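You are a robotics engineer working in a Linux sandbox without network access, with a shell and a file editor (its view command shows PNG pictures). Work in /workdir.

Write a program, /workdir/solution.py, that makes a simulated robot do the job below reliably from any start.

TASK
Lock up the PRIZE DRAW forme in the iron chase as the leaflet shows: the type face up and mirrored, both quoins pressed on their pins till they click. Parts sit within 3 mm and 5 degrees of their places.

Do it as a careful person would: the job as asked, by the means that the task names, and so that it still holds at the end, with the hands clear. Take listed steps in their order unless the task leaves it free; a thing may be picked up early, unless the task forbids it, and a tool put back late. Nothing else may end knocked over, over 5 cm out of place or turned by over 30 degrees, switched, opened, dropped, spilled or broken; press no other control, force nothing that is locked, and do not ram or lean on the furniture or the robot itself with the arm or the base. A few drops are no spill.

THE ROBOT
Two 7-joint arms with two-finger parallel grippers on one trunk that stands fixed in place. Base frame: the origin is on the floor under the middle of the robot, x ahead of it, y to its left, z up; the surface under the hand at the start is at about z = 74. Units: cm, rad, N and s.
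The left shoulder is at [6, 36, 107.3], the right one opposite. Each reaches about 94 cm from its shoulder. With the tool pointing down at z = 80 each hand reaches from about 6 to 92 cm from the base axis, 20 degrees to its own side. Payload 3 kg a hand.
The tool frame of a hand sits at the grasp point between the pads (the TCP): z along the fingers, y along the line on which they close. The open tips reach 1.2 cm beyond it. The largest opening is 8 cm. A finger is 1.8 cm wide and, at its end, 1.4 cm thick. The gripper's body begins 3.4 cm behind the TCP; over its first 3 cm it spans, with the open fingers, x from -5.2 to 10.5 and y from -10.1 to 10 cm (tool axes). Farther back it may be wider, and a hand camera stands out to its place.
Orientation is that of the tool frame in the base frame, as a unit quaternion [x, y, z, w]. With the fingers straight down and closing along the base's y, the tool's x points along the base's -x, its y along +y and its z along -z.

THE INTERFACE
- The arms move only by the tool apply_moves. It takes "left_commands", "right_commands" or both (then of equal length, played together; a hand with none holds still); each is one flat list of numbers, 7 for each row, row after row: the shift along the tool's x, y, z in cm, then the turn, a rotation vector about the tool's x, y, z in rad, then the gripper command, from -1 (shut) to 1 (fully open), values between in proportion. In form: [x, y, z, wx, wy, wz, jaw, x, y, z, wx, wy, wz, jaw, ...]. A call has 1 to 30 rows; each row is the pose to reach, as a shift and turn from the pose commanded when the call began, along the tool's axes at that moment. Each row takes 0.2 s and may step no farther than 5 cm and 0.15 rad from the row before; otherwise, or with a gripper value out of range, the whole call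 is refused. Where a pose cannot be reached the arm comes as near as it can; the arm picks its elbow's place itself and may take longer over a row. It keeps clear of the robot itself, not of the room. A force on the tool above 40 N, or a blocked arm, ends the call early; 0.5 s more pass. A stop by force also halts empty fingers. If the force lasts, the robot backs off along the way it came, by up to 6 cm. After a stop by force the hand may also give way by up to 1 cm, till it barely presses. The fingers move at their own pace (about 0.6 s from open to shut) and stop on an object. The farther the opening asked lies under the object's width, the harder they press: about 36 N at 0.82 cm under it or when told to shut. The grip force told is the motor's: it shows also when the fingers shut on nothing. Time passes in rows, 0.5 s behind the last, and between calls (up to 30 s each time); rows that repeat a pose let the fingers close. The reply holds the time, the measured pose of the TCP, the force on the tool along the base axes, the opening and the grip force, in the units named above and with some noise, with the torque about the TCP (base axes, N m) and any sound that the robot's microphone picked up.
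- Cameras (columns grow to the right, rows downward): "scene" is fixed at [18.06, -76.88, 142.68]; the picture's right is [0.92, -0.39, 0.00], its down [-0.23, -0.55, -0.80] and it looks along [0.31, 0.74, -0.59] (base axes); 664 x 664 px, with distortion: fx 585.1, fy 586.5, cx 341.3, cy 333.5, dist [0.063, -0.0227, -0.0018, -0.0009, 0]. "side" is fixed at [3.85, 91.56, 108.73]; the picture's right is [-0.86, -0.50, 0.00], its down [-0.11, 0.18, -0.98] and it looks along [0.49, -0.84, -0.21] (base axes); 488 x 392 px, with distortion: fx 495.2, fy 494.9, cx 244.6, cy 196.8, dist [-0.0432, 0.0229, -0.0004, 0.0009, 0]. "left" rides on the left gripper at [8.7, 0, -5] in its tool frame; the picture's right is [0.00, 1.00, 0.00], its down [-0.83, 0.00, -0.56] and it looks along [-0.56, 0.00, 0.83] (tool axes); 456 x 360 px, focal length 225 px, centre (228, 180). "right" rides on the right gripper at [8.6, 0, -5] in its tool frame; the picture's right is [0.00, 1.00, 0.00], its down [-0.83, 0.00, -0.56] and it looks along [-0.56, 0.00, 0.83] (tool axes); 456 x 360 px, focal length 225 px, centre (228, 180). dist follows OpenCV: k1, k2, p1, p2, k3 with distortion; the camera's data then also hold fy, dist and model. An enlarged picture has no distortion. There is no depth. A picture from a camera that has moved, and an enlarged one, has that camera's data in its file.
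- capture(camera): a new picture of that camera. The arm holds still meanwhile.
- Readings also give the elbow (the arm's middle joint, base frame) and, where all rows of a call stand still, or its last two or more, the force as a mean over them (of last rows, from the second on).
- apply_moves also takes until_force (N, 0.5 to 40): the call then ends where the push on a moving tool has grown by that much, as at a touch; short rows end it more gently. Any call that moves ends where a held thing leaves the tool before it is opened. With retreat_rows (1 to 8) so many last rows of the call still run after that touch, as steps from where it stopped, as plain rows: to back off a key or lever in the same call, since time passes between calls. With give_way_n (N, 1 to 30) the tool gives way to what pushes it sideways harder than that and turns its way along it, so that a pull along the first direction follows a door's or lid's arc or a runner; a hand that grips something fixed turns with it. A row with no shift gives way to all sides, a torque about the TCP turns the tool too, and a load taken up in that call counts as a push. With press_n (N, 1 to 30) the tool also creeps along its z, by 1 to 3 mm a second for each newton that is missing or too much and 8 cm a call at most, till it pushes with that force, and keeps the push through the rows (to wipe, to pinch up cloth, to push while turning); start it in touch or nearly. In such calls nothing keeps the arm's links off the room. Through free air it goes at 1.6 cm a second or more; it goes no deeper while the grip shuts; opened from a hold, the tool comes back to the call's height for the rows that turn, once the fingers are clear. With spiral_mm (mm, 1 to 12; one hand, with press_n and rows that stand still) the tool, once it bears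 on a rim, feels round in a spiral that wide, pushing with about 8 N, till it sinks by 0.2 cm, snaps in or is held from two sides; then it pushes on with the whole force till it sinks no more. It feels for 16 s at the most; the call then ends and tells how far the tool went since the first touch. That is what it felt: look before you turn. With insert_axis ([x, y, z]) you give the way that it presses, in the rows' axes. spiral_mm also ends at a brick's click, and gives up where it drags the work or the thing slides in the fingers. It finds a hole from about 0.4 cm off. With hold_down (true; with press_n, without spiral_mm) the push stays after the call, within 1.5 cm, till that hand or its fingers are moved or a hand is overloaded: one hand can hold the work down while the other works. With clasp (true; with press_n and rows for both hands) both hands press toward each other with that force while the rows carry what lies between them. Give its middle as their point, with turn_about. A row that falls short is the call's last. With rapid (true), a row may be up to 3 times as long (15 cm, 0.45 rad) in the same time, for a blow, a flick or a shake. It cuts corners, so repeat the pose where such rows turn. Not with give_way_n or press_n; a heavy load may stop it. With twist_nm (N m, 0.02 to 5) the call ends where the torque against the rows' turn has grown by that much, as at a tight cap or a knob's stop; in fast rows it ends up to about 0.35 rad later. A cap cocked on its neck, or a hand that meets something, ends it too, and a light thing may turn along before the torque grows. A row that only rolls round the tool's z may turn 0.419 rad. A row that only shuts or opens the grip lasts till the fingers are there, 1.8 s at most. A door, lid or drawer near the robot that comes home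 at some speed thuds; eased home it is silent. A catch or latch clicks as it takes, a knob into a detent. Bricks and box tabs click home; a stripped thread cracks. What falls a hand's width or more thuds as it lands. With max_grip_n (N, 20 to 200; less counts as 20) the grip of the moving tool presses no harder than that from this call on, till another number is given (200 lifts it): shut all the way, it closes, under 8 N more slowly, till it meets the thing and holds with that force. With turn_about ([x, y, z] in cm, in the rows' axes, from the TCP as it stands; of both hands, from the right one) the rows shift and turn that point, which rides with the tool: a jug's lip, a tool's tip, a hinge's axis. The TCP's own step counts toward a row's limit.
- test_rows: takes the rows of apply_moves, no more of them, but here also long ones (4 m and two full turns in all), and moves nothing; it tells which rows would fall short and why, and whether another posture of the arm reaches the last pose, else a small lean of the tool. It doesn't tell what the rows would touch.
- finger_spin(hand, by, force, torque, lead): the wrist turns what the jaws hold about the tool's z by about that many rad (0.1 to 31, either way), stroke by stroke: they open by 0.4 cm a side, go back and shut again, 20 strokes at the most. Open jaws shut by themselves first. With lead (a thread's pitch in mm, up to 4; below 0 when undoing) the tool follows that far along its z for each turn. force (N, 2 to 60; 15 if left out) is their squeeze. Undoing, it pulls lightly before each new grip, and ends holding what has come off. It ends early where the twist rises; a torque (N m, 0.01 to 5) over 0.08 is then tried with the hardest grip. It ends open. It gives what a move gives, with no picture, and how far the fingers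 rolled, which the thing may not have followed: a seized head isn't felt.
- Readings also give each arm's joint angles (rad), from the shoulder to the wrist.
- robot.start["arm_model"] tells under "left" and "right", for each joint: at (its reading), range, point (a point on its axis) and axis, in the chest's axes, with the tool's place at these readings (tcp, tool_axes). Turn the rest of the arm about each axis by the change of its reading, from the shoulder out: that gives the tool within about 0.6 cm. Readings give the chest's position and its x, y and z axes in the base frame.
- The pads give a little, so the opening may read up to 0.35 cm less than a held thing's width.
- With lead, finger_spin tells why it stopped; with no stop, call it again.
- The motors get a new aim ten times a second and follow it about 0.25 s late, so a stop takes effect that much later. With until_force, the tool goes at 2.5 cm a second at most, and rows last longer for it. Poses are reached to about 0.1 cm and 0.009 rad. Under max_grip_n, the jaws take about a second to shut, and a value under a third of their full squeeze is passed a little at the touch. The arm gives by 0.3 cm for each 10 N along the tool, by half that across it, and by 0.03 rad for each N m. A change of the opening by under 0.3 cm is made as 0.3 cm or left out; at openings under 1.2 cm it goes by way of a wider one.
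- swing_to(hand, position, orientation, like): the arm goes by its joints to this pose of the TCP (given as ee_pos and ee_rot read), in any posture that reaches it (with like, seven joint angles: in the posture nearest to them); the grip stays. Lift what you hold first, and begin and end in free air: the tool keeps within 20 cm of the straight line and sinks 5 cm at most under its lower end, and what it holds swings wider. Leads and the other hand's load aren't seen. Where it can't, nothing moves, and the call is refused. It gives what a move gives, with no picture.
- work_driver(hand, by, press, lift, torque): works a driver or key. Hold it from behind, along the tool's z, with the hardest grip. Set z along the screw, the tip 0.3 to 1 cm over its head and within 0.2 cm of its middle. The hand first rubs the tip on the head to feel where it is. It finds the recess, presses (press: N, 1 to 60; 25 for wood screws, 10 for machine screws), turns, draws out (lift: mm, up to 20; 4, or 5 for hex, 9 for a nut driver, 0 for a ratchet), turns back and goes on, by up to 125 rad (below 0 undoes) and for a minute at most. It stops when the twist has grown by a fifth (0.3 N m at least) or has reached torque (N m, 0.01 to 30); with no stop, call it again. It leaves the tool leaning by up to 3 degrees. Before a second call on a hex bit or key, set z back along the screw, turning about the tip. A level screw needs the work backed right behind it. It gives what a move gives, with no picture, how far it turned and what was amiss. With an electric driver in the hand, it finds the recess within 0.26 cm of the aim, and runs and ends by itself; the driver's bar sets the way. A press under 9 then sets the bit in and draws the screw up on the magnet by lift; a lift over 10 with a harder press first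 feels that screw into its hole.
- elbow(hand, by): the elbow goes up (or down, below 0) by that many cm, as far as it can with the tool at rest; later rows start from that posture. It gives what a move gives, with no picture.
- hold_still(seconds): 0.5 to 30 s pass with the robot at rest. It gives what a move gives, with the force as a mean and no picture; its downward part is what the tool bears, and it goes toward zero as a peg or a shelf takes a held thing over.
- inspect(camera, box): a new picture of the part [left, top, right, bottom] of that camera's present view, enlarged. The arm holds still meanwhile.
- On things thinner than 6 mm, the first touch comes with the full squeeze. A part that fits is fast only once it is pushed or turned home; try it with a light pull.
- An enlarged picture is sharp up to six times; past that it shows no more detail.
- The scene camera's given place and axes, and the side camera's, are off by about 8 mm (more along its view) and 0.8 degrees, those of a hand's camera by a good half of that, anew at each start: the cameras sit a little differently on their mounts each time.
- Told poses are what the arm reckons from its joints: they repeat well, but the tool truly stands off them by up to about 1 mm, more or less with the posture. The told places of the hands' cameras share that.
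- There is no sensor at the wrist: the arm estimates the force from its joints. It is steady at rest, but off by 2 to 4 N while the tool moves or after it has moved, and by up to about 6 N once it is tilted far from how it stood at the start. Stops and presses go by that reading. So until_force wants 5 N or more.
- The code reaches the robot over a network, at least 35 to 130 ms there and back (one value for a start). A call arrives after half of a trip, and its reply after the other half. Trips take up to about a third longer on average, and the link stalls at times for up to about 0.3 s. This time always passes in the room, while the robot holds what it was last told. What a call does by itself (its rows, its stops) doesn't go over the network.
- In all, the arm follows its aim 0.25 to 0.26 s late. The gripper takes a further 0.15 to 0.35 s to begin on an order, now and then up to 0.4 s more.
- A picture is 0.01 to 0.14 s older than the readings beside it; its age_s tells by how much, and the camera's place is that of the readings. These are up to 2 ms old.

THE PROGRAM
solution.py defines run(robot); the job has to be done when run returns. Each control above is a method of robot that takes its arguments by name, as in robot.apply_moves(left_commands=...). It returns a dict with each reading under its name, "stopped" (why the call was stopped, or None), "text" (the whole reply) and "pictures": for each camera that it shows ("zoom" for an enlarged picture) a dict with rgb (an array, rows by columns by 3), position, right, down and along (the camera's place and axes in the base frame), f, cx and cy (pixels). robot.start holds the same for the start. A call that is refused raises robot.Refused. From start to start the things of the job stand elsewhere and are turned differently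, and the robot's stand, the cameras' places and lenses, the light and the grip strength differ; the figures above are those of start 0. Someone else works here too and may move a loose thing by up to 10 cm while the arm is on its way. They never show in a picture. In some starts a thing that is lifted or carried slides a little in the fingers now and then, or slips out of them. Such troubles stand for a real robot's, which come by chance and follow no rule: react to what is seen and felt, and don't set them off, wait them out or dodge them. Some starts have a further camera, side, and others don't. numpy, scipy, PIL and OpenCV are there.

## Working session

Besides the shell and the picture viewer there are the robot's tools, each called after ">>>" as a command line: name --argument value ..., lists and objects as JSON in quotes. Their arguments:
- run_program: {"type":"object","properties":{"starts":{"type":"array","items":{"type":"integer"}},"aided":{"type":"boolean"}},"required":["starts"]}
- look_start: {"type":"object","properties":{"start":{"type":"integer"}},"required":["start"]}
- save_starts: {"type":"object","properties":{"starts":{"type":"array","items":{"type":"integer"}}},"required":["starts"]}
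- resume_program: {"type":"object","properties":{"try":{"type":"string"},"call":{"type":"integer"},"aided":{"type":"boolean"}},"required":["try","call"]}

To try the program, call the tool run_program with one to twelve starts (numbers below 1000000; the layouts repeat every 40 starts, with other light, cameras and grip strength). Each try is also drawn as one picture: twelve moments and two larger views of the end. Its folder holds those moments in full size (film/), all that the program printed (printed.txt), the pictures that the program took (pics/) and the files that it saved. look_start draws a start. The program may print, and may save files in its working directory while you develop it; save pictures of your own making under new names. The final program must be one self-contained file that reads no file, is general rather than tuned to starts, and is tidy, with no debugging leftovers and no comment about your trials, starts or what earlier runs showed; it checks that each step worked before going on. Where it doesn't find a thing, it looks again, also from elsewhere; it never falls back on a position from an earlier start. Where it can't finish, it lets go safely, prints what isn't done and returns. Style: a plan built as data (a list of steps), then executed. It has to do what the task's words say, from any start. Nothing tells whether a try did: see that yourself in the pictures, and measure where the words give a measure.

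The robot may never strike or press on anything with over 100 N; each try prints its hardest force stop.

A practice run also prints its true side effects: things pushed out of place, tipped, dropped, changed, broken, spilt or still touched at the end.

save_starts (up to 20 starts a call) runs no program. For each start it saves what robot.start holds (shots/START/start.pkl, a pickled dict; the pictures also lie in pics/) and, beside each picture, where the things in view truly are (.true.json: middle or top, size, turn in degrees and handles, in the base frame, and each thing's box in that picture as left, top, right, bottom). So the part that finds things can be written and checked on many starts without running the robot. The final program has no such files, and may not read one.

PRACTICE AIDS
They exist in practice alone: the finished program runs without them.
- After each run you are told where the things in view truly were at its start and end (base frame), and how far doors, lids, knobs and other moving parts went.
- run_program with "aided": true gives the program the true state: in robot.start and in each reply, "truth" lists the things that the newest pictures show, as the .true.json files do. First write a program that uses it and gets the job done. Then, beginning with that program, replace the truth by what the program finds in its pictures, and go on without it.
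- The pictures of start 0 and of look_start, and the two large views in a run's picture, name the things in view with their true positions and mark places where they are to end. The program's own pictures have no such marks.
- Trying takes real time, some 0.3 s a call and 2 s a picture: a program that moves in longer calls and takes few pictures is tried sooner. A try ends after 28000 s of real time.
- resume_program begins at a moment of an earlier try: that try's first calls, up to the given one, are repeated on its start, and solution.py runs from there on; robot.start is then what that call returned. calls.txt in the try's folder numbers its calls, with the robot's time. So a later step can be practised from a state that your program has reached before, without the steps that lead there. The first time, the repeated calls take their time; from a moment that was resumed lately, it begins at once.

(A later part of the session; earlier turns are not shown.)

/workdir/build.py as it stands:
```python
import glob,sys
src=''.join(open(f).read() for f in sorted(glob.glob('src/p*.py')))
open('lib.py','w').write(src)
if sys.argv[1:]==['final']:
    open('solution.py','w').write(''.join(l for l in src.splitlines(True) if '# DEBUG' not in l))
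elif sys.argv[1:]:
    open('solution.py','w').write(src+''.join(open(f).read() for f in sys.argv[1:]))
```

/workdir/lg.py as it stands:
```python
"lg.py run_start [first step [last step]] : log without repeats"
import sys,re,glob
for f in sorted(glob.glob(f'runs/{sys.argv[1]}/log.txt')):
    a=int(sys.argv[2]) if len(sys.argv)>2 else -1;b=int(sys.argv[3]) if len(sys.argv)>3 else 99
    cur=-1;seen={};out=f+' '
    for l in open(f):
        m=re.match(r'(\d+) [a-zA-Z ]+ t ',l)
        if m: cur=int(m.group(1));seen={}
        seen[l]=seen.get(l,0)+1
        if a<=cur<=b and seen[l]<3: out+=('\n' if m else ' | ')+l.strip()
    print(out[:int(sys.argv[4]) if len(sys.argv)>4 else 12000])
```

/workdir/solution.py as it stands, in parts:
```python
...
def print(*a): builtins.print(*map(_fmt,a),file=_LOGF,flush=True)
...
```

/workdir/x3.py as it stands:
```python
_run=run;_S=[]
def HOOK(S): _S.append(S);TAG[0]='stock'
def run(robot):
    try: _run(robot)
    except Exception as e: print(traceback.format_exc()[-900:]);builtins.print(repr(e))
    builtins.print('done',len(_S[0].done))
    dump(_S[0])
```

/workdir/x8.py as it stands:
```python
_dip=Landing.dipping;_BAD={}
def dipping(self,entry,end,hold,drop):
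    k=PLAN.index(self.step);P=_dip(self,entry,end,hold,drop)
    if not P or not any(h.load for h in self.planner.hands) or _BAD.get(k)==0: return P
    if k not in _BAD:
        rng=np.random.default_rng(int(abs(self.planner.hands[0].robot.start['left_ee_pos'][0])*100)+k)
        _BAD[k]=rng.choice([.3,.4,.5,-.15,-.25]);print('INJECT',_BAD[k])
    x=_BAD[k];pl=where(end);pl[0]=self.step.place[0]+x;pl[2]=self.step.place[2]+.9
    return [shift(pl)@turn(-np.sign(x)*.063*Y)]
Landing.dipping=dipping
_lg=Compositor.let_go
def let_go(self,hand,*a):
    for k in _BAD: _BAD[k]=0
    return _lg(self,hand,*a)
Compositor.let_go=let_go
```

>>> run_program --starts '[441,443,449,452,455]'

```text
start 441: the program ran to its end; ended at 231 s after 114 calls; force stops 0; side effects: none; picture: runs/043_start441/film.png
truly, at the start (base frame, cm): letter p block middle [65.2, 19.1, 76.4], turned -179.0 degrees; letter r block middle [44.4, 23.9, 76.4], turned 4.0 degrees; letter i block middle [34.9, 14.3, 76.1], turned -72.0 degrees; letter z block middle [51.4, 44.2, 76.0], turned -58.0 degrees; letter e block middle [41.3, 41.1, 76.4], turned 180.0 degrees; star ornament middle [56.1, 29.7, 76.4], turned -176.0 degrees; letter d block middle [57.1, 22.1, 76.4], turned 104.0 degrees; letter r block middle [47.3, 36.6, 76.4], turned 100.0 degrees; letter a block middle [34.5, 40.0, 76.0], turned 92.0 degrees; letter w block middle [67.6, 31.7, 76.1], turned -45.0 degrees; metal quad middle [67.4, 41.9, 75.7], turned -87.0 degrees; long furniture bar middle [53.2, -15.5, 76.0], turned 0.0 degrees; long furniture bar middle [53.2, -20.3, 76.0], turned 0.0 degrees; thin reglet middle [55.7, -24.9, 76.0], turned 0.0 degrees; short furniture bar middle [61.6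, -30.8, 76.0], turned 100.0 degrees; short furniture bar middle [39.1, -33.8, 76.0], turned 176.0 degrees
truly, at the end (base frame, cm): letter p block middle [65.2, 19.1, 76.4], turned -179.0 degrees; letter r block middle [44.4, 23.9, 76.4], turned 4.0 degrees; letter i block middle [34.9, 14.3, 76.1], turned -72.0 degrees; letter z block middle [51.4, 44.2, 76.0], turned -58.0 degrees; letter e block middle [41.3, 41.1, 76.4], turned 180.0 degrees; star ornament middle [56.1, 29.7, 76.4], turned -176.0 degrees; letter d block middle [57.1, 22.1, 76.4], turned 104.0 degrees; letter r block middle [47.3, 36.6, 76.4], turned 100.0 degrees; letter a block middle [34.5, 40.0, 76.0], turned 92.0 degrees; letter w block middle [67.6, 31.7, 76.1], turned -45.0 degrees; metal quad middle [67.4, 41.9, 75.7], turned -87.0 degrees; long furniture bar middle [53.2, -15.5, 76.0], turned 0.0 degrees; long furniture bar middle [51.9, -20.3, 76.0], turned 0.0 degrees; thin reglet middle [55.7, -24.9, 76.0], turned 0.0 degrees; short furniture bar middle [61.6, -30.8, 76.0], turned 100.0 degrees; short furniture bar middle [39.1, -33.8, 76.0], turned 176.0 degrees
IndexError('list index out of range')
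done 0

start 443: the program ran to its end; ended at 198 s after 103 calls; force stops 0; side effects: none; picture: runs/043_start443/film.png
truly, at the start (base frame, cm): letter p block middle [70.0, 41.1, 76.4], turned -109.0 degrees; letter r block middle [40.8, 41.5, 76.4], turned 5.0 degrees; letter i block middle [48.3, 41.4, 76.4], turned 44.0 degrees; letter z block middle [53.9, 33.7, 76.4], turned 178.0 degrees; letter e block middle [40.9, 27.9, 76.4], turned -35.0 degrees; star ornament middle [60.1, 31.7, 76.4], turned 94.0 degrees; letter d block middle [70.1, 28.5, 76.4], turned 131.0 degrees; letter r block middle [61.7, 50.4, 76.4], turned 128.0 degrees; letter a block middle [50.1, 48.3, 76.4], turned 58.0 degrees; letter w block middle [60.3, 41.5, 76.4], turned -90.0 degrees; metal quad middle [68.1, 34.5, 76.0], turned -90.0 degrees; long furniture bar middle [58.8, -7.8, 76.0], turned -177.0 degrees; long furniture bar middle [38.8, -1.9, 74.8], turned -91.0 degrees; thin reglet middle [60.7, -14.9, 76.0], turned 0.0 degrees; short furniture bar middle [67.9, -24.7, 76.0], turned 105.0 degrees; short furniture bar middle [53.0, -24.0, 76.0], turned 32.0 degrees
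truly, at the end (base frame, cm): letter p block middle [70.0, 41.1, 76.4], turned -109.0 degrees; letter r block middle [40.8, 41.5, 76.4], turned 5.0 degrees; letter i block middle [48.3, 41.4, 76.4], turned 44.0 degrees; letter z block middle [53.9, 33.7, 76.4], turned 178.0 degrees; letter e block middle [40.9, 27.9, 76.4], turned -35.0 degrees; star ornament middle [60.1, 31.7, 76.4], turned 94.0 degrees; letter d block middle [70.1, 28.5, 76.4], turned 131.0 degrees; letter r block middle [61.7, 50.4, 76.4], turned 128.0 degrees; letter a block middle [50.1, 48.3, 76.4], turned 58.0 degrees; letter w block middle [60.3, 41.5, 76.4], turned -90.0 degrees; metal quad middle [68.1, 34.5, 76.0], turned -90.0 degrees; long furniture bar middle [68.2, 11.2, 76.0], turned -90.0 degrees; long furniture bar middle [38.8, -1.9, 74.8], turned -91.0 degrees; thin reglet middle [60.7, -14.9, 76.0], turned 0.0 degrees; short furniture bar middle [67.9, -24.7, 76.0], turned 105.0 degrees; short furniture bar middle [53.0, -24.0, 76.0], turned 32.0 degrees
IndexError('list index out of range')
done 0

start 449: the program ran to its end; ended at 164 s after 92 calls; force stops 0; side effects: none; picture: runs/043_start449/film.png
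truly, at the start (base frame, cm): letter p block middle [67.3, 38.8, 76.4], turned 0.0 degrees; letter r block middle [44.4, 19.0, 75.8], turned 179.0 degrees; letter i block middle [58.1, 21.2, 76.4], turned 71.0 degrees; letter z block middle [76.2, 37.4, 76.4], turned -136.0 degrees; letter e block middle [50.1, 33.9, 76.4], turned -18.0 degrees; star ornament middle [47.7, 26.5, 76.4], turned 99.0 degrees; letter d block middle [65.9, 21.2, 76.4], turned -178.0 degrees; letter r block middle [76.1, 16.0, 76.4], turned -167.0 degrees; letter a block middle [53.2, 44.0, 76.1], turned -161.0 degrees; letter w block middle [63.4, 30.3, 76.4], turned -43.0 degrees; metal quad middle [74.7, 23.2, 76.0], turned 37.0 degrees; long furniture bar middle [56.4, -15.2, 76.0], turned -173.0 degrees; long furniture bar middle [63.2, -20.3, 76.0], turned 0.0 degrees; thin reglet middle [65.7, -24.9, 76.0], turned 0.0 degrees; short furniture bar middle [77.2, -31.7, 75.9], turned 92.0 degrees; short furniture bar middle [52.9, -33.2, 76.0], turned 156.0 degrees
truly, at the end (base frame, cm): letter p block middle [67.3, 38.8, 76.4], turned 0.0 degrees; letter r block middle [44.4, 19.0, 75.8], turned 179.0 degrees; letter i block middle [58.1, 21.2, 76.4], turned 71.0 degrees; letter z block middle [76.2, 37.4, 76.4], turned -136.0 degrees; letter e block middle [50.1, 33.9, 76.4], turned -18.0 degrees; star ornament middle [47.7, 26.5, 76.4], turned 99.0 degrees; letter d block middle [65.9, 21.2, 76.4], turned -178.0 degrees; letter r block middle [76.1, 16.0, 76.4], turned -167.0 degrees; letter a block middle [53.2, 44.0, 76.1], turned -161.0 degrees; letter w block middle [63.4, 30.3, 76.4], turned -43.0 degrees; metal quad middle [74.7, 23.2, 76.0], turned 37.0 degrees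; long furniture bar middle [61.2, -14.1, 76.0], turned -1.0 degrees; long furniture bar middle [63.2, -20.3, 76.0], turned 0.0 degrees; thin reglet middle [65.7, -24.9, 76.0], turned 0.0 degrees; short furniture bar middle [77.2, -31.7, 75.9], turned 92.0 degrees; short furniture bar middle [52.9, -33.2, 76.0], turned 156.0 degrees
IndexError('list index out of range')
done 0

start 452: the program ran to its end; ended at 167 s after 86 calls; force stops 0; side effects: none; picture: runs/043_start452/film.png
truly, at the start (base frame, cm): letter p block middle [78.8, 35.4, 76.4], turned 99.0 degrees; letter r block middle [56.1, 33.2, 76.4], turned 92.0 degrees; letter i block middle [47.8, 34.9, 74.9], turned -177.0 degrees; letter z block middle [66.9, 39.1, 76.4], turned -79.0 degrees; letter e block middle [50.8, 17.4, 76.4], turned 83.0 degrees; star ornament middle [79.6, 25.6, 76.4], turned -165.0 degrees; letter d block middle [62.5, 31.5, 76.4], turned -90.0 degrees; letter r block middle [78.2, 43.8, 76.1], turned 54.0 degrees; letter a block middle [59.2, 38.7, 76.4], turned 93.0 degrees; letter w block middle [70.3, 31.5, 76.4], turned -90.0 degrees; metal quad middle [51.2, 23.6, 76.0], turned 119.0 degrees; long furniture bar middle [68.2, -15.5, 76.0], turned 0.0 degrees; long furniture bar middle [68.2, -20.3, 76.0], turned 0.0 degrees; thin reglet middle [70.7, -24.9, 76.0], turned 0.0 degrees; short furniture bar middle [84.0, -32.6, 75.0], turned -6.0 degrees; short furniture bar middle [55.1, -36.4, 74.8], turned 91.0 degrees
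truly, at the end (base frame, cm): letter p block middle [78.8, 35.4, 76.4], turned 99.0 degrees; letter r block middle [56.1, 33.2, 76.4], turned 92.0 degrees; letter i block middle [47.8, 34.9, 74.9], turned -177.0 degrees; letter z block middle [66.9, 39.1, 76.4], turned -79.0 degrees; letter e block middle [50.8, 17.4, 76.4], turned 83.0 degrees; star ornament middle [79.6, 25.6, 76.4], turned -165.0 degrees; letter d block middle [62.5, 31.5, 76.4], turned -90.0 degrees; letter r block middle [78.2, 43.8, 76.1], turned 54.0 degrees; letter a block middle [59.2, 38.7, 76.4], turned 93.0 degrees; letter w block middle [70.3, 31.5, 76.4], turned -90.0 degrees; metal quad middle [51.2, 23.6, 76.0], turned 119.0 degrees; long furniture bar middle [66.2, -14.0, 76.0], turned -179.0 degrees; long furniture bar middle [68.2, -20.3, 76.0], turned 0.0 degrees; thin reglet middle [70.7, -24.9, 76.0], turned 0.0 degrees; short furniture bar middle [84.0, -32.6, 75.0], turned -6.0 degrees; short furniture bar middle [55.1, -36.4, 74.8], turned 91.0 degrees
IndexError('list index out of range')
done 0

start 455: the program ran to its end; ended at 123 s after 77 calls; force stops 0; side effects: none; picture: runs/043_start455/film.png
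truly, at the start (base frame, cm): letter p block middle [81.4, 35.4, 76.4], turned 169.0 degrees; letter r block middle [59.7, 29.5, 76.4], turned -90.0 degrees; letter i block middle [57.1, 21.2, 76.4], turned 8.0 degrees; letter z block middle [68.3, 29.5, 76.4], turned -34.0 degrees; letter e block middle [61.7, 34.5, 76.4], turned 104.0 degrees; star ornament middle [75.3, 29.5, 76.4], turned -90.0 degrees; letter d block middle [70.7, 37.8, 76.4], turned 67.0 degrees; letter r block middle [83.1, 43.5, 76.4], turned -90.0 degrees; letter a block middle [59.7, 43.5, 76.4], turned -90.0 degrees; letter w block middle [68.0, 45.6, 76.4], turned -23.0 degrees; metal quad middle [82.3, 22.8, 76.0], turned -178.0 degrees; long furniture bar middle [73.2, -10.5, 76.0], turned 0.0 degrees; long furniture bar middle [77.9, -31.8, 74.8], turned 0.0 degrees; thin reglet middle [75.7, -19.9, 76.0], turned 0.0 degrees; short furniture bar middle [68.1, -25.3, 76.0], turned 76.0 degrees; short furniture bar middle [57.3, -20.3, 76.0], turned 163.0 degrees
truly, at the end (base frame, cm): letter p block middle [81.4, 35.4, 76.4], turned 169.0 degrees; letter r block middle [59.7, 29.5, 76.4], turned -90.0 degrees; letter i block middle [57.1, 21.2, 76.4], turned 8.0 degrees; letter z block middle [68.3, 29.5, 76.4], turned -34.0 degrees; letter e block middle [61.7, 34.5, 76.4], turned 104.0 degrees; star ornament middle [75.3, 29.5, 76.4], turned -90.0 degrees; letter d block middle [70.7, 37.8, 76.4], turned 67.0 degrees; letter r block middle [83.1, 43.5, 76.4], turned -90.0 degrees; letter a block middle [59.7, 43.5, 76.4], turned -90.0 degrees; letter w block middle [68.0, 45.6, 76.4], turned -23.0 degrees; metal quad middle [82.3, 22.8, 76.0], turned -178.0 degrees; long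 furniture bar middle [71.1, -9.0, 76.0], turned 0.0 degrees; long furniture bar middle [77.9, -31.8, 74.8], turned 0.0 degrees; thin reglet middle [75.7, -19.9, 76.0], turned 0.0 degrees; short furniture bar middle [68.1, -25.3, 76.0], turned 76.0 degrees; short furniture bar middle [57.3, -20.3, 76.0], turned 163.0 degrees
IndexError('list index out of range')
done 0
```

```bash
cd /workdir && tail -6 runs/043_start455/log.txt | cut -c1-200; python lg.py 043_start441 0 0 1500; echo; python lg.py 043_start443 0 0 900; sed -i 's|return \[shift(pl)@turn(-np.sign(x)\*.063\*Y)\]|return [shift(pl)@turn(-np.sign(x)*.063*Y)]*2|' x8.py && python build.py dbg.py x3.py x8.py && timeout 550 python smoke.py | tail -3; grep -A12 INJECT log.txt | head -30 | tr '\n' '|'
```

```text
           ~~~~~~~~~~~^^^^^^^^^^^^
  File "solution.py", line 1861, in put_in
    print('   landing', where(inverse(self.bench.chase) @ slides[-1] @ hand.grip) - step.place)  # DEBUG
                                                          ~~~~~~^^^^
IndexError: list index out of range

runs/043_start441/log.txt 
0 long bar t 162.3 pic 44 | grasp right [-4.78 0 0.79] lean 0 open 3.39 | hover 0.04 [-0.31 0.19 0.01] 0 | long bar: the long bar is not where it was | recognise [48.02 -18.31 75.96] long bar 0.92 True 2.79e-07 | grasp left [9.55 0 0.79] lean 0 open 3.39 | hover 0.87 [-0.72 0.16 0] 0 | rival 0.878 | width -0.04 | INJECT 0.4 | in hand 0.46 0.64 [0.02 0.01 0.45] [-0.01] | chase 0.63 [-0.12 -0.03 0] 0.0021 | lay left [51.21 -20.05 76.14] 0 0.0113 | in hand 0.3 0.3 [-0.02 0 0.01] [0] | Not in place: long bar, short bar, star, E, Z, I, R, P, reglet, quad, W, A, R, D, short bar, long bar, long quoin, short quoin. | Traceback (most recent call last): | File "solution.py", line 2186, in run | try: _run(robot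) | ~~~~^^^^^^^ | File "solution.py", line 2135, in run | compositor.carry_out(PLAN) | ~~~~~~~~~~~~~~~~~~~~^^^^^^ | File "solution.py", line 2108, in carry_out | self.advance(step) | ~~~~~~~~~~~~^^^^^^ | File "solution.py", line 2078, in advance | self.deliver(self.use(self.hand), step) | ~~~~~~~~~~~~^^^^^^^^^^^^^^^^^^^^^^^^^^^ | File "solution.py", line 1923, in deliver | return self.put_in(hand, step) | ~~~~~~~~~~~^^^^^^^^^^^^ | File "solution.py", line 1861, in put_in | print('   landing', where(inverse(self.bench.chase) @ slides[-1] @ hand.grip) - step.place)  # DEBUG | ~~~~~~^^^^ | IndexError: list index out of range | 

runs/043_start443/log.txt 
0 long bar t 110.1 pic 37 | grasp left [-4.78 0 0.79] lean 0 open 3.39 | unwind left [-0.6 -0.64 1.57 2.85 1.1 0.45 0.27] | -> [-0.05 -0.13 -0.18 2.21 -0.03 1.06 -1.02] | hover 0.94 [-0.66 -0.2 0.01] 0 | rival 0.842 | width -0.04 | INJECT -0.15 | long bar: stopped in row 3 (left hand): the held thing left the tool; the commanded pose is now the measured one | recognise [58.76 -7.73 75.91] long bar 0.896 True 6.19e-07 | grasp left [4.78 0 0.79] lean 0 open 3.39 | hover 0.89 [-0.13 0.08 -0.03] 0 | rival 0.841 | width -0.04 | in hand 0.85 0.85 [0 -0.01 -0.03] [0.02] | chase 0.72 [-0.02 -0.13 0] -0.0026 | lay left [68.23 11 76.09] 0 0.0211 | in hand 0.84 0.84 [0 -0.01 -0.02] [0] | Not in place: long bar, short bar, star, E, Z, I, R, P, reglet, quad, W, A, R, D, short bar, long bar, long quoin, short quoin. | Traceback (most recent call last): | File "solution.py", 
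done 18
INJECT -0.15|   in hand 0.9 0.9 [0 0 0] [0]|   chase 0.9 [0 0 0] 0|   landing [-0.15 -1.8 0.9]|   chase 0.9 [0 0 0] 0|   seen 0.9 0|   lag [1.8 -0.15]|   push [0 1 0] right 0 [-0.09 3.13 1.6] -0|   chase 0.9 [0 0 0] 0|   seen 0.9 0|   lag [-0 -0.15]|   chase 0.9 [0 0 0] 0|   chase 0.9 [0 0 0] 0|--|INJECT 0.4|   in hand 0.9 0.9 [0 0 0] [0]|   chase 0.9 [0 0 0] 0|   landing [0.4 0.16 0.9]|   chase 0.9 [0 0 0] 0|   seen 0.9 0|   lag [-0.16 0.4]|   chase 0.9 [0 0 0] 0|   chase 0.9 [0 0 0] 0|   propped [0.9 0.8 0.8]|   audit 0.4|16 long quoin t 468.2 pic 62|   grasp left [0 0 1.53] lean 0 open 3.5|
```

>>> run_program --starts '[441,443,449,455]'

```text
start 441: the program ran to its end; ended at 1029 s after 552 calls; force stops 0; side effects: none; picture: runs/044_start441/film.png
truly, at the start (base frame, cm): letter p block middle [65.2, 19.1, 76.4], turned -179.0 degrees; letter r block middle [44.4, 23.9, 76.4], turned 4.0 degrees; letter i block middle [34.9, 14.3, 76.1], turned -72.0 degrees; letter z block middle [51.4, 44.2, 76.0], turned -58.0 degrees; letter e block middle [41.3, 41.1, 76.4], turned 180.0 degrees; star ornament middle [56.1, 29.7, 76.4], turned -176.0 degrees; letter d block middle [57.1, 22.1, 76.4], turned 104.0 degrees; letter r block middle [47.3, 36.6, 76.4], turned 100.0 degrees; letter a block middle [34.5, 40.0, 76.0], turned 92.0 degrees; letter w block middle [67.6, 31.7, 76.1], turned -45.0 degrees; metal quad middle [67.4, 41.9, 75.7], turned -87.0 degrees; long furniture bar middle [53.2, -15.5, 76.0], turned 0.0 degrees; long furniture bar middle [53.2, -20.3, 76.0], turned 0.0 degrees; thin reglet middle [55.7, -24.9, 76.0], turned 0.0 degrees; short furniture bar middle [61.6, -30.8, 76.0], turned 100.0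 degrees; short furniture bar middle [39.1, -33.8, 76.0], turned 176.0 degrees
truly, at the end (base frame, cm): letter p block middle [54.2, -2.3, 76.8], turned -90.0 degrees; letter r block middle [54.2, 0.9, 76.8], turned -90.0 degrees; letter i block middle [54.2, 3.4, 76.8], turned -90.0 degrees; letter z block middle [54.2, 5.8, 76.8], turned -90.0 degrees; letter e block middle [54.2, 8.6, 76.8], turned -90.0 degrees; star ornament middle [54.2, 11.9, 76.8], turned -90.0 degrees; letter d block middle [47.8, -2.1, 76.8], turned -90.0 degrees; letter r block middle [47.8, 1.3, 76.8], turned -90.0 degrees; letter a block middle [47.8, 4.8, 76.8], turned -90.0 degrees; letter w block middle [47.8, 9.1, 76.8], turned -90.0 degrees; metal quad middle [47.8, 12.8, 76.4], turned -90.0 degrees; long furniture bar middle [57.6, 4.1, 76.4], turned 90.0 degrees; long furniture bar middle [44.5, 4.1, 76.4], turned -90.0 degrees; thin reglet middle [51.0, 5.0, 76.4], turned 90.0 degrees; short furniture bar middle [51.0, 15.0, 76.4], turned 90.0 degrees; short furniture bar middle [51.0, -4.9, 76.4], turned -90.0 degrees
done 18

start 443: the program ran to its end; ended at 974 s after 574 calls; force stops 0; side effects: none; picture: runs/044_start443/film.png
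truly, at the start (base frame, cm): letter p block middle [70.0, 41.1, 76.4], turned -109.0 degrees; letter r block middle [40.8, 41.5, 76.4], turned 5.0 degrees; letter i block middle [48.3, 41.4, 76.4], turned 44.0 degrees; letter z block middle [53.9, 33.7, 76.4], turned 178.0 degrees; letter e block middle [40.9, 27.9, 76.4], turned -35.0 degrees; star ornament middle [60.1, 31.7, 76.4], turned 94.0 degrees; letter d block middle [70.1, 28.5, 76.4], turned 131.0 degrees; letter r block middle [61.7, 50.4, 76.4], turned 128.0 degrees; letter a block middle [50.1, 48.3, 76.4], turned 58.0 degrees; letter w block middle [60.3, 41.5, 76.4], turned -90.0 degrees; metal quad middle [68.1, 34.5, 76.0], turned -90.0 degrees; long furniture bar middle [58.8, -7.8, 76.0], turned -177.0 degrees; long furniture bar middle [38.8, -1.9, 74.8], turned -91.0 degrees; thin reglet middle [60.7, -14.9, 76.0], turned 0.0 degrees; short furniture bar middle [67.9, -24.7, 76.0], turned 105.0 degrees; short furniture bar middle [53.0, -24.0, 76.0], turned 32.0 degrees
truly, at the end (base frame, cm): letter p block middle [59.2, 7.7, 76.8], turned -90.0 degrees; letter r block middle [52.9, 11.3, 76.8], turned -90.0 degrees; letter i block middle [59.2, 13.4, 76.8], turned 90.0 degrees; letter z block middle [59.2, 15.8, 76.8], turned -90.0 degrees; letter e block middle [59.2, 18.6, 76.8], turned -90.0 degrees; star ornament middle [59.2, 21.9, 76.8], turned -90.0 degrees; letter d block middle [52.9, 7.9, 76.8], turned -90.0 degrees; letter r block middle [59.2, 10.9, 76.8], turned -90.0 degrees; letter a block middle [52.9, 14.8, 76.8], turned -90.0 degrees; letter w block middle [52.9, 19.1, 76.8], turned -90.0 degrees; metal quad middle [52.9, 22.8, 76.4], turned -90.0 degrees; long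 furniture bar middle [62.6, 14.1, 76.4], turned 90.0 degrees; long furniture bar middle [49.5, 14.0, 76.4], turned 90.0 degrees; thin reglet middle [56.0, 15.0, 76.4], turned -90.0 degrees; short furniture bar middle [56.0, 5.1, 76.4], turned 90.0 degrees; short furniture bar middle [56.0, 25.0, 76.4], turned 90.0 degrees
done 18

start 449: the program ran to its end; ended at 916 s after 528 calls; force stops 0; side effects: none; picture: runs/044_start449/film.png
truly, at the start (base frame, cm): letter p block middle [67.3, 38.8, 76.4], turned 0.0 degrees; letter r block middle [44.4, 19.0, 75.8], turned 179.0 degrees; letter i block middle [58.1, 21.2, 76.4], turned 71.0 degrees; letter z block middle [76.2, 37.4, 76.4], turned -136.0 degrees; letter e block middle [50.1, 33.9, 76.4], turned -18.0 degrees; star ornament middle [47.7, 26.5, 76.4], turned 99.0 degrees; letter d block middle [65.9, 21.2, 76.4], turned -178.0 degrees; letter r block middle [76.1, 16.0, 76.4], turned -167.0 degrees; letter a block middle [53.2, 44.0, 76.1], turned -161.0 degrees; letter w block middle [63.4, 30.3, 76.4], turned -43.0 degrees; metal quad middle [74.7, 23.2, 76.0], turned 37.0 degrees; long furniture bar middle [56.4, -15.2, 76.0], turned -173.0 degrees; long furniture bar middle [63.2, -20.3, 76.0], turned 0.0 degrees; thin reglet middle [65.7, -24.9, 76.0], turned 0.0 degrees; short furniture bar middle [77.2, -31.7, 75.9], turned 92.0 degrees; short furniture bar middle [52.9, -33.2, 76.0], turned 156.0 degrees
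truly, at the end (base frame, cm): letter p block middle [64.2, -2.3, 76.8], turned -90.0 degrees; letter r block middle [64.2, 0.9, 76.8], turned -90.0 degrees; letter i block middle [64.2, 3.4, 76.8], turned 90.0 degrees; letter z block middle [64.2, 5.8, 76.8], turned -90.0 degrees; letter e block middle [64.2, 8.6, 76.8], turned -90.0 degrees; star ornament middle [64.2, 11.9, 76.8], turned -90.0 degrees; letter d block middle [57.8, -2.1, 76.8], turned -90.0 degrees; letter r block middle [57.8, 1.3, 76.8], turned -90.0 degrees; letter a block middle [57.8, 4.8, 76.8], turned -90.0 degrees; letter w block middle [57.8, 9.1, 76.8], turned -90.0 degrees; metal quad middle [57.8, 12.8, 76.4], turned 90.0 degrees; long furniture bar middle [54.4, 4.0, 76.4], turned 90.0 degrees; long furniture bar middle [67.5, 4.1, 76.4], turned 90.0 degrees; thin reglet middle [61.0, 5.0, 76.4], turned -90.0 degrees; short furniture bar middle [60.9, -4.9, 76.4], turned 90.0 degrees; short furniture bar middle [61.0, 15.0, 76.4], turned -90.0 degrees
done 18

start 455: the program ran to its end; ended at 955 s after 535 calls; force stops 0; side effects: none; picture: runs/044_start455/film.png
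truly, at the start (base frame, cm): letter p block middle [81.4, 35.4, 76.4], turned 169.0 degrees; letter r block middle [59.7, 29.5, 76.4], turned -90.0 degrees; letter i block middle [57.1, 21.2, 76.4], turned 8.0 degrees; letter z block middle [68.3, 29.5, 76.4], turned -34.0 degrees; letter e block middle [61.7, 34.5, 76.4], turned 104.0 degrees; star ornament middle [75.3, 29.5, 76.4], turned -90.0 degrees; letter d block middle [70.7, 37.8, 76.4], turned 67.0 degrees; letter r block middle [83.1, 43.5, 76.4], turned -90.0 degrees; letter a block middle [59.7, 43.5, 76.4], turned -90.0 degrees; letter w block middle [68.0, 45.6, 76.4], turned -23.0 degrees; metal quad middle [82.3, 22.8, 76.0], turned -178.0 degrees; long furniture bar middle [73.2, -10.5, 76.0], turned 0.0 degrees; long furniture bar middle [77.9, -31.8, 74.8], turned 0.0 degrees; thin reglet middle [75.7, -19.9, 76.0], turned 0.0 degrees; short furniture bar middle [68.1, -25.3, 76.0], turned 76.0 degrees; short furniture bar middle [57.3, -20.3, 76.0], turned 163.0 degrees
truly, at the end (base frame, cm): letter p block middle [74.2, 2.7, 76.8], turned -90.0 degrees; letter r block middle [74.2, 5.9, 76.8], turned -90.0 degrees; letter i block middle [74.2, 8.4, 76.8], turned 90.0 degrees; letter z block middle [74.2, 10.8, 76.8], turned -90.0 degrees; letter e block middle [74.2, 13.6, 76.8], turned -90.0 degrees; star ornament middle [74.2, 16.9, 76.8], turned -90.0 degrees; letter d block middle [67.8, 2.9, 76.8], turned -90.0 degrees; letter r block middle [67.9, 6.3, 76.8], turned -90.0 degrees; letter a block middle [67.9, 9.8, 76.8], turned -90.0 degrees; letter w block middle [67.9, 14.1, 76.8], turned -90.0 degrees; metal quad middle [67.9, 17.8, 76.4], turned -90.0 degrees; long furniture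 bar middle [77.6, 9.1, 76.4], turned -90.0 degrees; long furniture bar middle [64.4, 9.0, 76.4], turned -90.0 degrees; thin reglet middle [71.0, 10.0, 76.4], turned 90.0 degrees; short furniture bar middle [71.0, 0.1, 76.4], turned 90.0 degrees; short furniture bar middle [71.0, 20.0, 76.4], turned 90.0 degrees
done 18
```

```bash
cd /workdir
for s in 441 443 449 455; do for k in 0 15; do python lg.py 044_start$s $k $k 4000 | tail -n +2 | sed -E 's/ \| (chase|rival|width) [^|]*//g; s/\| (chase|rival|width) [^|]*//g' | cut -c1-1100; done; done
```

```text
0 long bar t 143.2 pic 44 | grasp right [-4.78 0 0.79] lean 0 open 3.39 | hover 0.94 [-0.05 0.12 -0.01] 0| INJECT 0.4 | in hand 0.93 0.93 [-0.06 0.01 0] [0]| landing [0.4 -1.8 0.9]| seen 0.93 0 | lag [1.82 0.3] | push [0 1 0] right 0 [-0.59 3.23 1.6] -0| seen 0.92 0 | lag [0.04 0.16]| propped [0.958 0.78 0.718] | audit 0.0799
15 long bar t 744.3 pic 104 | grasp right [-9.55 0 1.29] lean 0 open 3.39 | hover 0.92 [-0.05 0.13 -0.02] 0| INJECT 0.4 | in hand 0.84 0.84 [-0.12 0 -0.03] [0]| landing [0.4 0.16 0.9] | long bar: the long bar came down on something | in hand 0.6 0.6 [0.02 0 0] [-0.01]| landing [0.4 0.16 0.9] | long bar: the long bar came down on something | in hand 0.59 0.59 [-0.01 0 0] [0]| lay right [51.18 -17.05 76.14] 1.49e-08 0.0151 | in hand 0.66 0.66 [-0.09 0 -0.04] [0] | seen 0.9 0 | grasp left [9.55 0 1.29] lean 0 open 3.39 | hover 0.86 [0 0.09 0.01] 0| in hand 0.38 0.56 [0.16 0 1.86] [-0.2]| landing [-0.23 0.16 0.76]| seen 0.59 0.11 | grasp left [11.44 0 1.2] lean 0.33 open 2.14 | hover 0.95 [0.05 -0.52 0.14] 0.12 | long bar: there is no room for the fingers at the long bar| audit 0.2 | grasp left [10.99 0 1.29] lean 0.09 open 3.39 | hover 0.86 [0.07 0.22 0.13] 0.102 | in hand 0.77 0.77 [-0.09 -0.02 0.06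] [0]| landing [-0.23 0.16 0.65]| seen 0.89 0 | lag [0.26 0.18] | push [0 1 0] left 3.2 [-1.79 -9.83 1.6] -3.1| seen 0.9 0 | lag [0.07 0.2]| propped [0.917 0.504 0.503] | audit 0.182
0 long bar t 104.3 pic 37 | grasp left [-4.78 0 0.79] lean 0 open 3.39 | unwind left [-0.61 -0.73 1.59 2.83 1.2 0.53 0.21] | -> [-0.05 -0.13 -0.19 2.21 -0.03 1.06 -1.02] | hover 0.9 [-0.69 -0.1 0.01] 0| INJECT -0.15 | in hand 0.97 0.97 [-0.08 0 -0.04] [0.01]| landing [-0.15 -1.8 0.9]| seen 0.91 0 | lag [1.87 0] | push [0 1 0] left 0 [1.61 3.27 1.6] 3.1| seen 0.83 0 | lag [-0.02 0.03]| propped [0.963 0.814 0.613] | audit 0.0305
15 long bar t 695.8 pic 108 | grasp right [-9.55 0 1.29] lean 0.26 open 2.79 | hover 0.77 [0.09 0 0.01] 0| long bar: a closer look shows how the long bar truly lies | grasp left [4.78 -1.34 0] lean 0.26 open 3.27 | hover 0.81 [0.05 0.14 0.06] 0| INJECT 0.3 | in hand 0.96 0.96 [-0.06 0 -0.01] [0] | handover left [4.84 -1.33 0] [-9.55 0 -1.29]| in hand 0.77 0.77 [0 0 0.01] [-0.02]| landing [0.3 0.16 0.9] | long bar: the long bar came down on something | in hand 0.74 0.74 [-0.03 -0.01 -0.01] [-0.02]| landing [0.3 0.16 0.9] | long bar: the long bar came down on something | lay right [56.25 -6.96 76.09] 0 0.0396 | in hand 0.74 0.74 [-0.01 0 -0.01] [-0.01] | seen 0.95 0 | grasp right [9.55 0 -1.29] lean 0 open 3.39 | hover 0.94 [-0.01 0.09 0] 0| in hand 0.87 0.87 [-0.08 -0.01 -0.04] [0]| landing [-0.23 0.16 0.68]| seen 0.88 0| audit 0.0689 | lag [0.19 0.05] | push [0 1 0] right 3.2 [-1.79 -9.75 1.6] -0| seen 0.91 0 | lag [0.01 0.09]| propped [0.937 0.526 0.712] | audit 0.0821
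0 long bar t 126.8 pic 40 | grasp right [-4.78 0 0.79] lean 0 open 3.39 | hover 0.91 [0.01 -0.09 0.03] 0| INJECT -0.15 | in hand 0.95 0.95 [-0.03 0 -0.02] [-0.01]| landing [-0.15 -1.8 0.9]| seen 0.76 0.11 | grasp left [9.55 0 1.04] lean 0.11 open 3.39 | hover 0.58 [0.03 -0.41 -0.18] 0| in hand 0.17 0.82 [-0.63 0 -0.04] [0.03]| landing [-0.23 -1.8 0.18]| seen 0.9 0 | lag [2.08 0.45] | push [0 1 0] left 0 [-0.09 2.87 1.6] 3.1| seen 0.89 0 | lag [0.03 0.23]| propped [0.943 0.807 0.78] | audit 0.0595
15 long bar t 725.6 pic 103 | grasp right [-9.55 0 1.29] lean 0 open 3.39 | hover 0.85 [0.01 -0.03 -0.02] 0| INJECT -0.15 | in hand 0.82 0.82 [-0.15 0 -0.03] [-0.01]| landing [-0.15 0.16 0.9] | long bar: the long bar came down on something | in hand 0.8 0.8 [-0.03 0 -0.04] [0]| landing [-0.15 0.16 0.9] | long bar: the long bar came down on something | in hand 0.78 0.78 [-0.02 0 -0.04] [0]| lay right [61.15 -20.01 76.12] 0 0.0183 | in hand 0.78 0.78 [0.06 -0.01 0] [0.01] | seen 0.86 0 | grasp right [9.55 0 1.29] lean 0 open 3.39 | hover 0.88 [0.09 -0.05 -0.01] 0| in hand 0.8 0.8 [-0.03 0 -0.02] [0]| landing [-0.23 0.16 0.66]| seen 0.83 0 | lag [0.21 0.22] | push [0 1 0] right 3.2 [0.41 -9.83 2.25] -0| seen 0.9 0| audit 0.195 | lag [0.09 0.09]| propped [0.913 0.558 0.512] | audit 0.195
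0 long bar t 70.3 pic 34 | grasp left [-9.55 0 0.79] lean 0 open 3.39 | hover 0.88 [-0.06 0.05 -0.01] 0| INJECT -0.25 | in hand 0.93 0.93 [-0.2 0 -0.04] [-0.02]| landing [-0.25 -1.8 0.9]| seen 0.81 0 | grasp left [10.54 0 1.2] lean 0.38 open 2.14 | hover 0.91 [-0.04 -0.12 0] 0 | long bar: there is no room for the fingers at the long bar | lag [1.74 -0.24] | push [0 1 0] left 0 [0.41 3.76 1.6] -1.6| seen 0.84 0 | lag [0.11 -0.25]| propped [0.711 0.847 0.597] | drag left [77.61 9.25 78.66] [-0.01 -0.6 0]| seen 0.91 0 | lag [0.13 -0.03]| propped [0.943 0.55 0.578] | audit 0.214
15 long bar t 686.9 pic 96 | grasp right [9.55 0 1.29] lean 0.22 open 2.14 | hover 0.78 [0.05 -0.14 -0.03] 0| long bar: there is no room for the fingers at the long bar | grasp right [-11.04 0 1.2] lean 0.37 open 3.39 | hover 0.74 [-0.11 0.08 -0.1] 0.285| long bar: a closer look shows how the long bar truly lies | grasp right [4.78 1.34 0] lean 0.23 open 2.02 | hover 0.95 [0.04 -0.16 0.04] 0| in hand 0.9 0.9 [0.13 0 -0.05] [0.02] | handover right [4.67 1.21 0] [-4.78 0 -0.79]| unwind right [2.51 0.59 -1.63 2.83 0.42 -0.14 -0.99] | -> [1.56 -1.42 -1.16 2.09 -1.23 1.84 -0.2] | INJECT 0.5 | lay left [71.14 38.97 76.22] 0 0 | in hand 0.88 0.88 [0.02 0.02 0.01] [-0.02] | seen 0.85 0 | grasp left [-9.55 0 -1.29] lean 0 open 3.39 | hover 0.86 [0.09 -0.01 0] 0| in hand 0.92 0.92 [-0.02 0.01 0.05] [0]| landing [-0.23 0.16 0.64]| seen 0.88 0 | lag [0.39 0.04] | drag left [63.6 9.13 78.42] [0.55 0 0]| seen 0.83 0| audit 0.255 | lag [0.39 0.14] | drag left [63.32 9 78.42] [0.55 0 0]| seen 0.89 0 | lag [0.09 0.19]| propped [0.937 0.531 0.573] | audit 0.294
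```

```bash
cd /workdir && python build.py final && cp solution.py final_v10.py && diff final_v9.py solution.py; grep -nE "DEBUG|HOOK|open\(|INJECT" solution.py; awk '{ if (length($0)>120) c++ } END {print c+0}' solution.py; python -c "import solution; print('ok')"; ls runs | sed 's/.*start//' | sort -n | uniq | tr '\n' ' '
```

```text
865a866,875
>     def downhill(self, bar, views):
>         """If the views show one end of the bar up on the chase's wall, the direction to its other end; else zero."""
>         def score(way):
>             reach = bar.shape.half[0]
>             pose = turned(bar.pose, WALL_HEIGHT / (2 * reach) * np.cross(Z, way), where(bar.pose) + reach * way)
>             return fit(bar.shape, pose, views, LEVEL, screens)[0] - 0.1 * length(way)
> 
>         screens = [box.grown(-0.09) for box in self.supports()]
>         return max((side * bar.pose[:3, 0] for side in (0, 1, -1)), key=score)
> 
1935a1946,1951
>     def draw_off_wall(self, bar, way):
>         """Draw a bar lengthwise till its raised end drops into the chase."""
>         flat = bar.pose
>         self.drag(bar, 0.6 * way)
>         bar.pose = flat
> 
2006a2023,2026
>         views = self.overlook() if step.on_pin or step.spans_chase else []
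>         if step.spans_chase and (way := self.bench.downhill(part, views)).any():
>             count['draws'] += 1
>             return self.draw_off_wall(part, way) if count['draws'] % 4 else self.fetch([part], step)
2011c2031
<         return self.audit() if step.on_pin or step.spans_chase else None
---
>         return self.audit(views)
2013,2016c2033,2035
<     def audit(self):
<         """Look over the whole forme. A step whose part has left its place has to be done again."""
<         bench = self.bench
<         views = list(filter(None, [self.look(carry(bench.chase, x * X), 10, 22, 0.0) for x in (-7, 7)]))
---
>     def overlook(self):
>         """Views from over both halves of the chase."""
>         views = list(filter(None, [self.look(carry(self.bench.chase, x * X), 10, 22, 0.0) for x in (-7, 7)]))
2018c2037,2042
<             bench.follow_chase(view, where(bench.chase))
---
>             self.bench.follow_chase(view, where(self.bench.chase))
>         return views
> 
>     def audit(self, views):
>         """A step whose part has left its place has to be done again."""
>         bench = self.bench
2040c2064
<             self.audit()
---
>             self.audit(self.overlook())
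0
ok
0 1 2 3 4 5 6 7 8 9 10 11 12 13 14 15 16 17 18 19 20 21 22 23 24 25 26 27 28 29 30 31 32 33 34 35 36 37 38 41 42 43 44 46 47 49 52 55 58 207 216 230 232 233 305 311 340 346 402 403 408 410 413 414 417 419 421 422 441 443 449 452 455 
```

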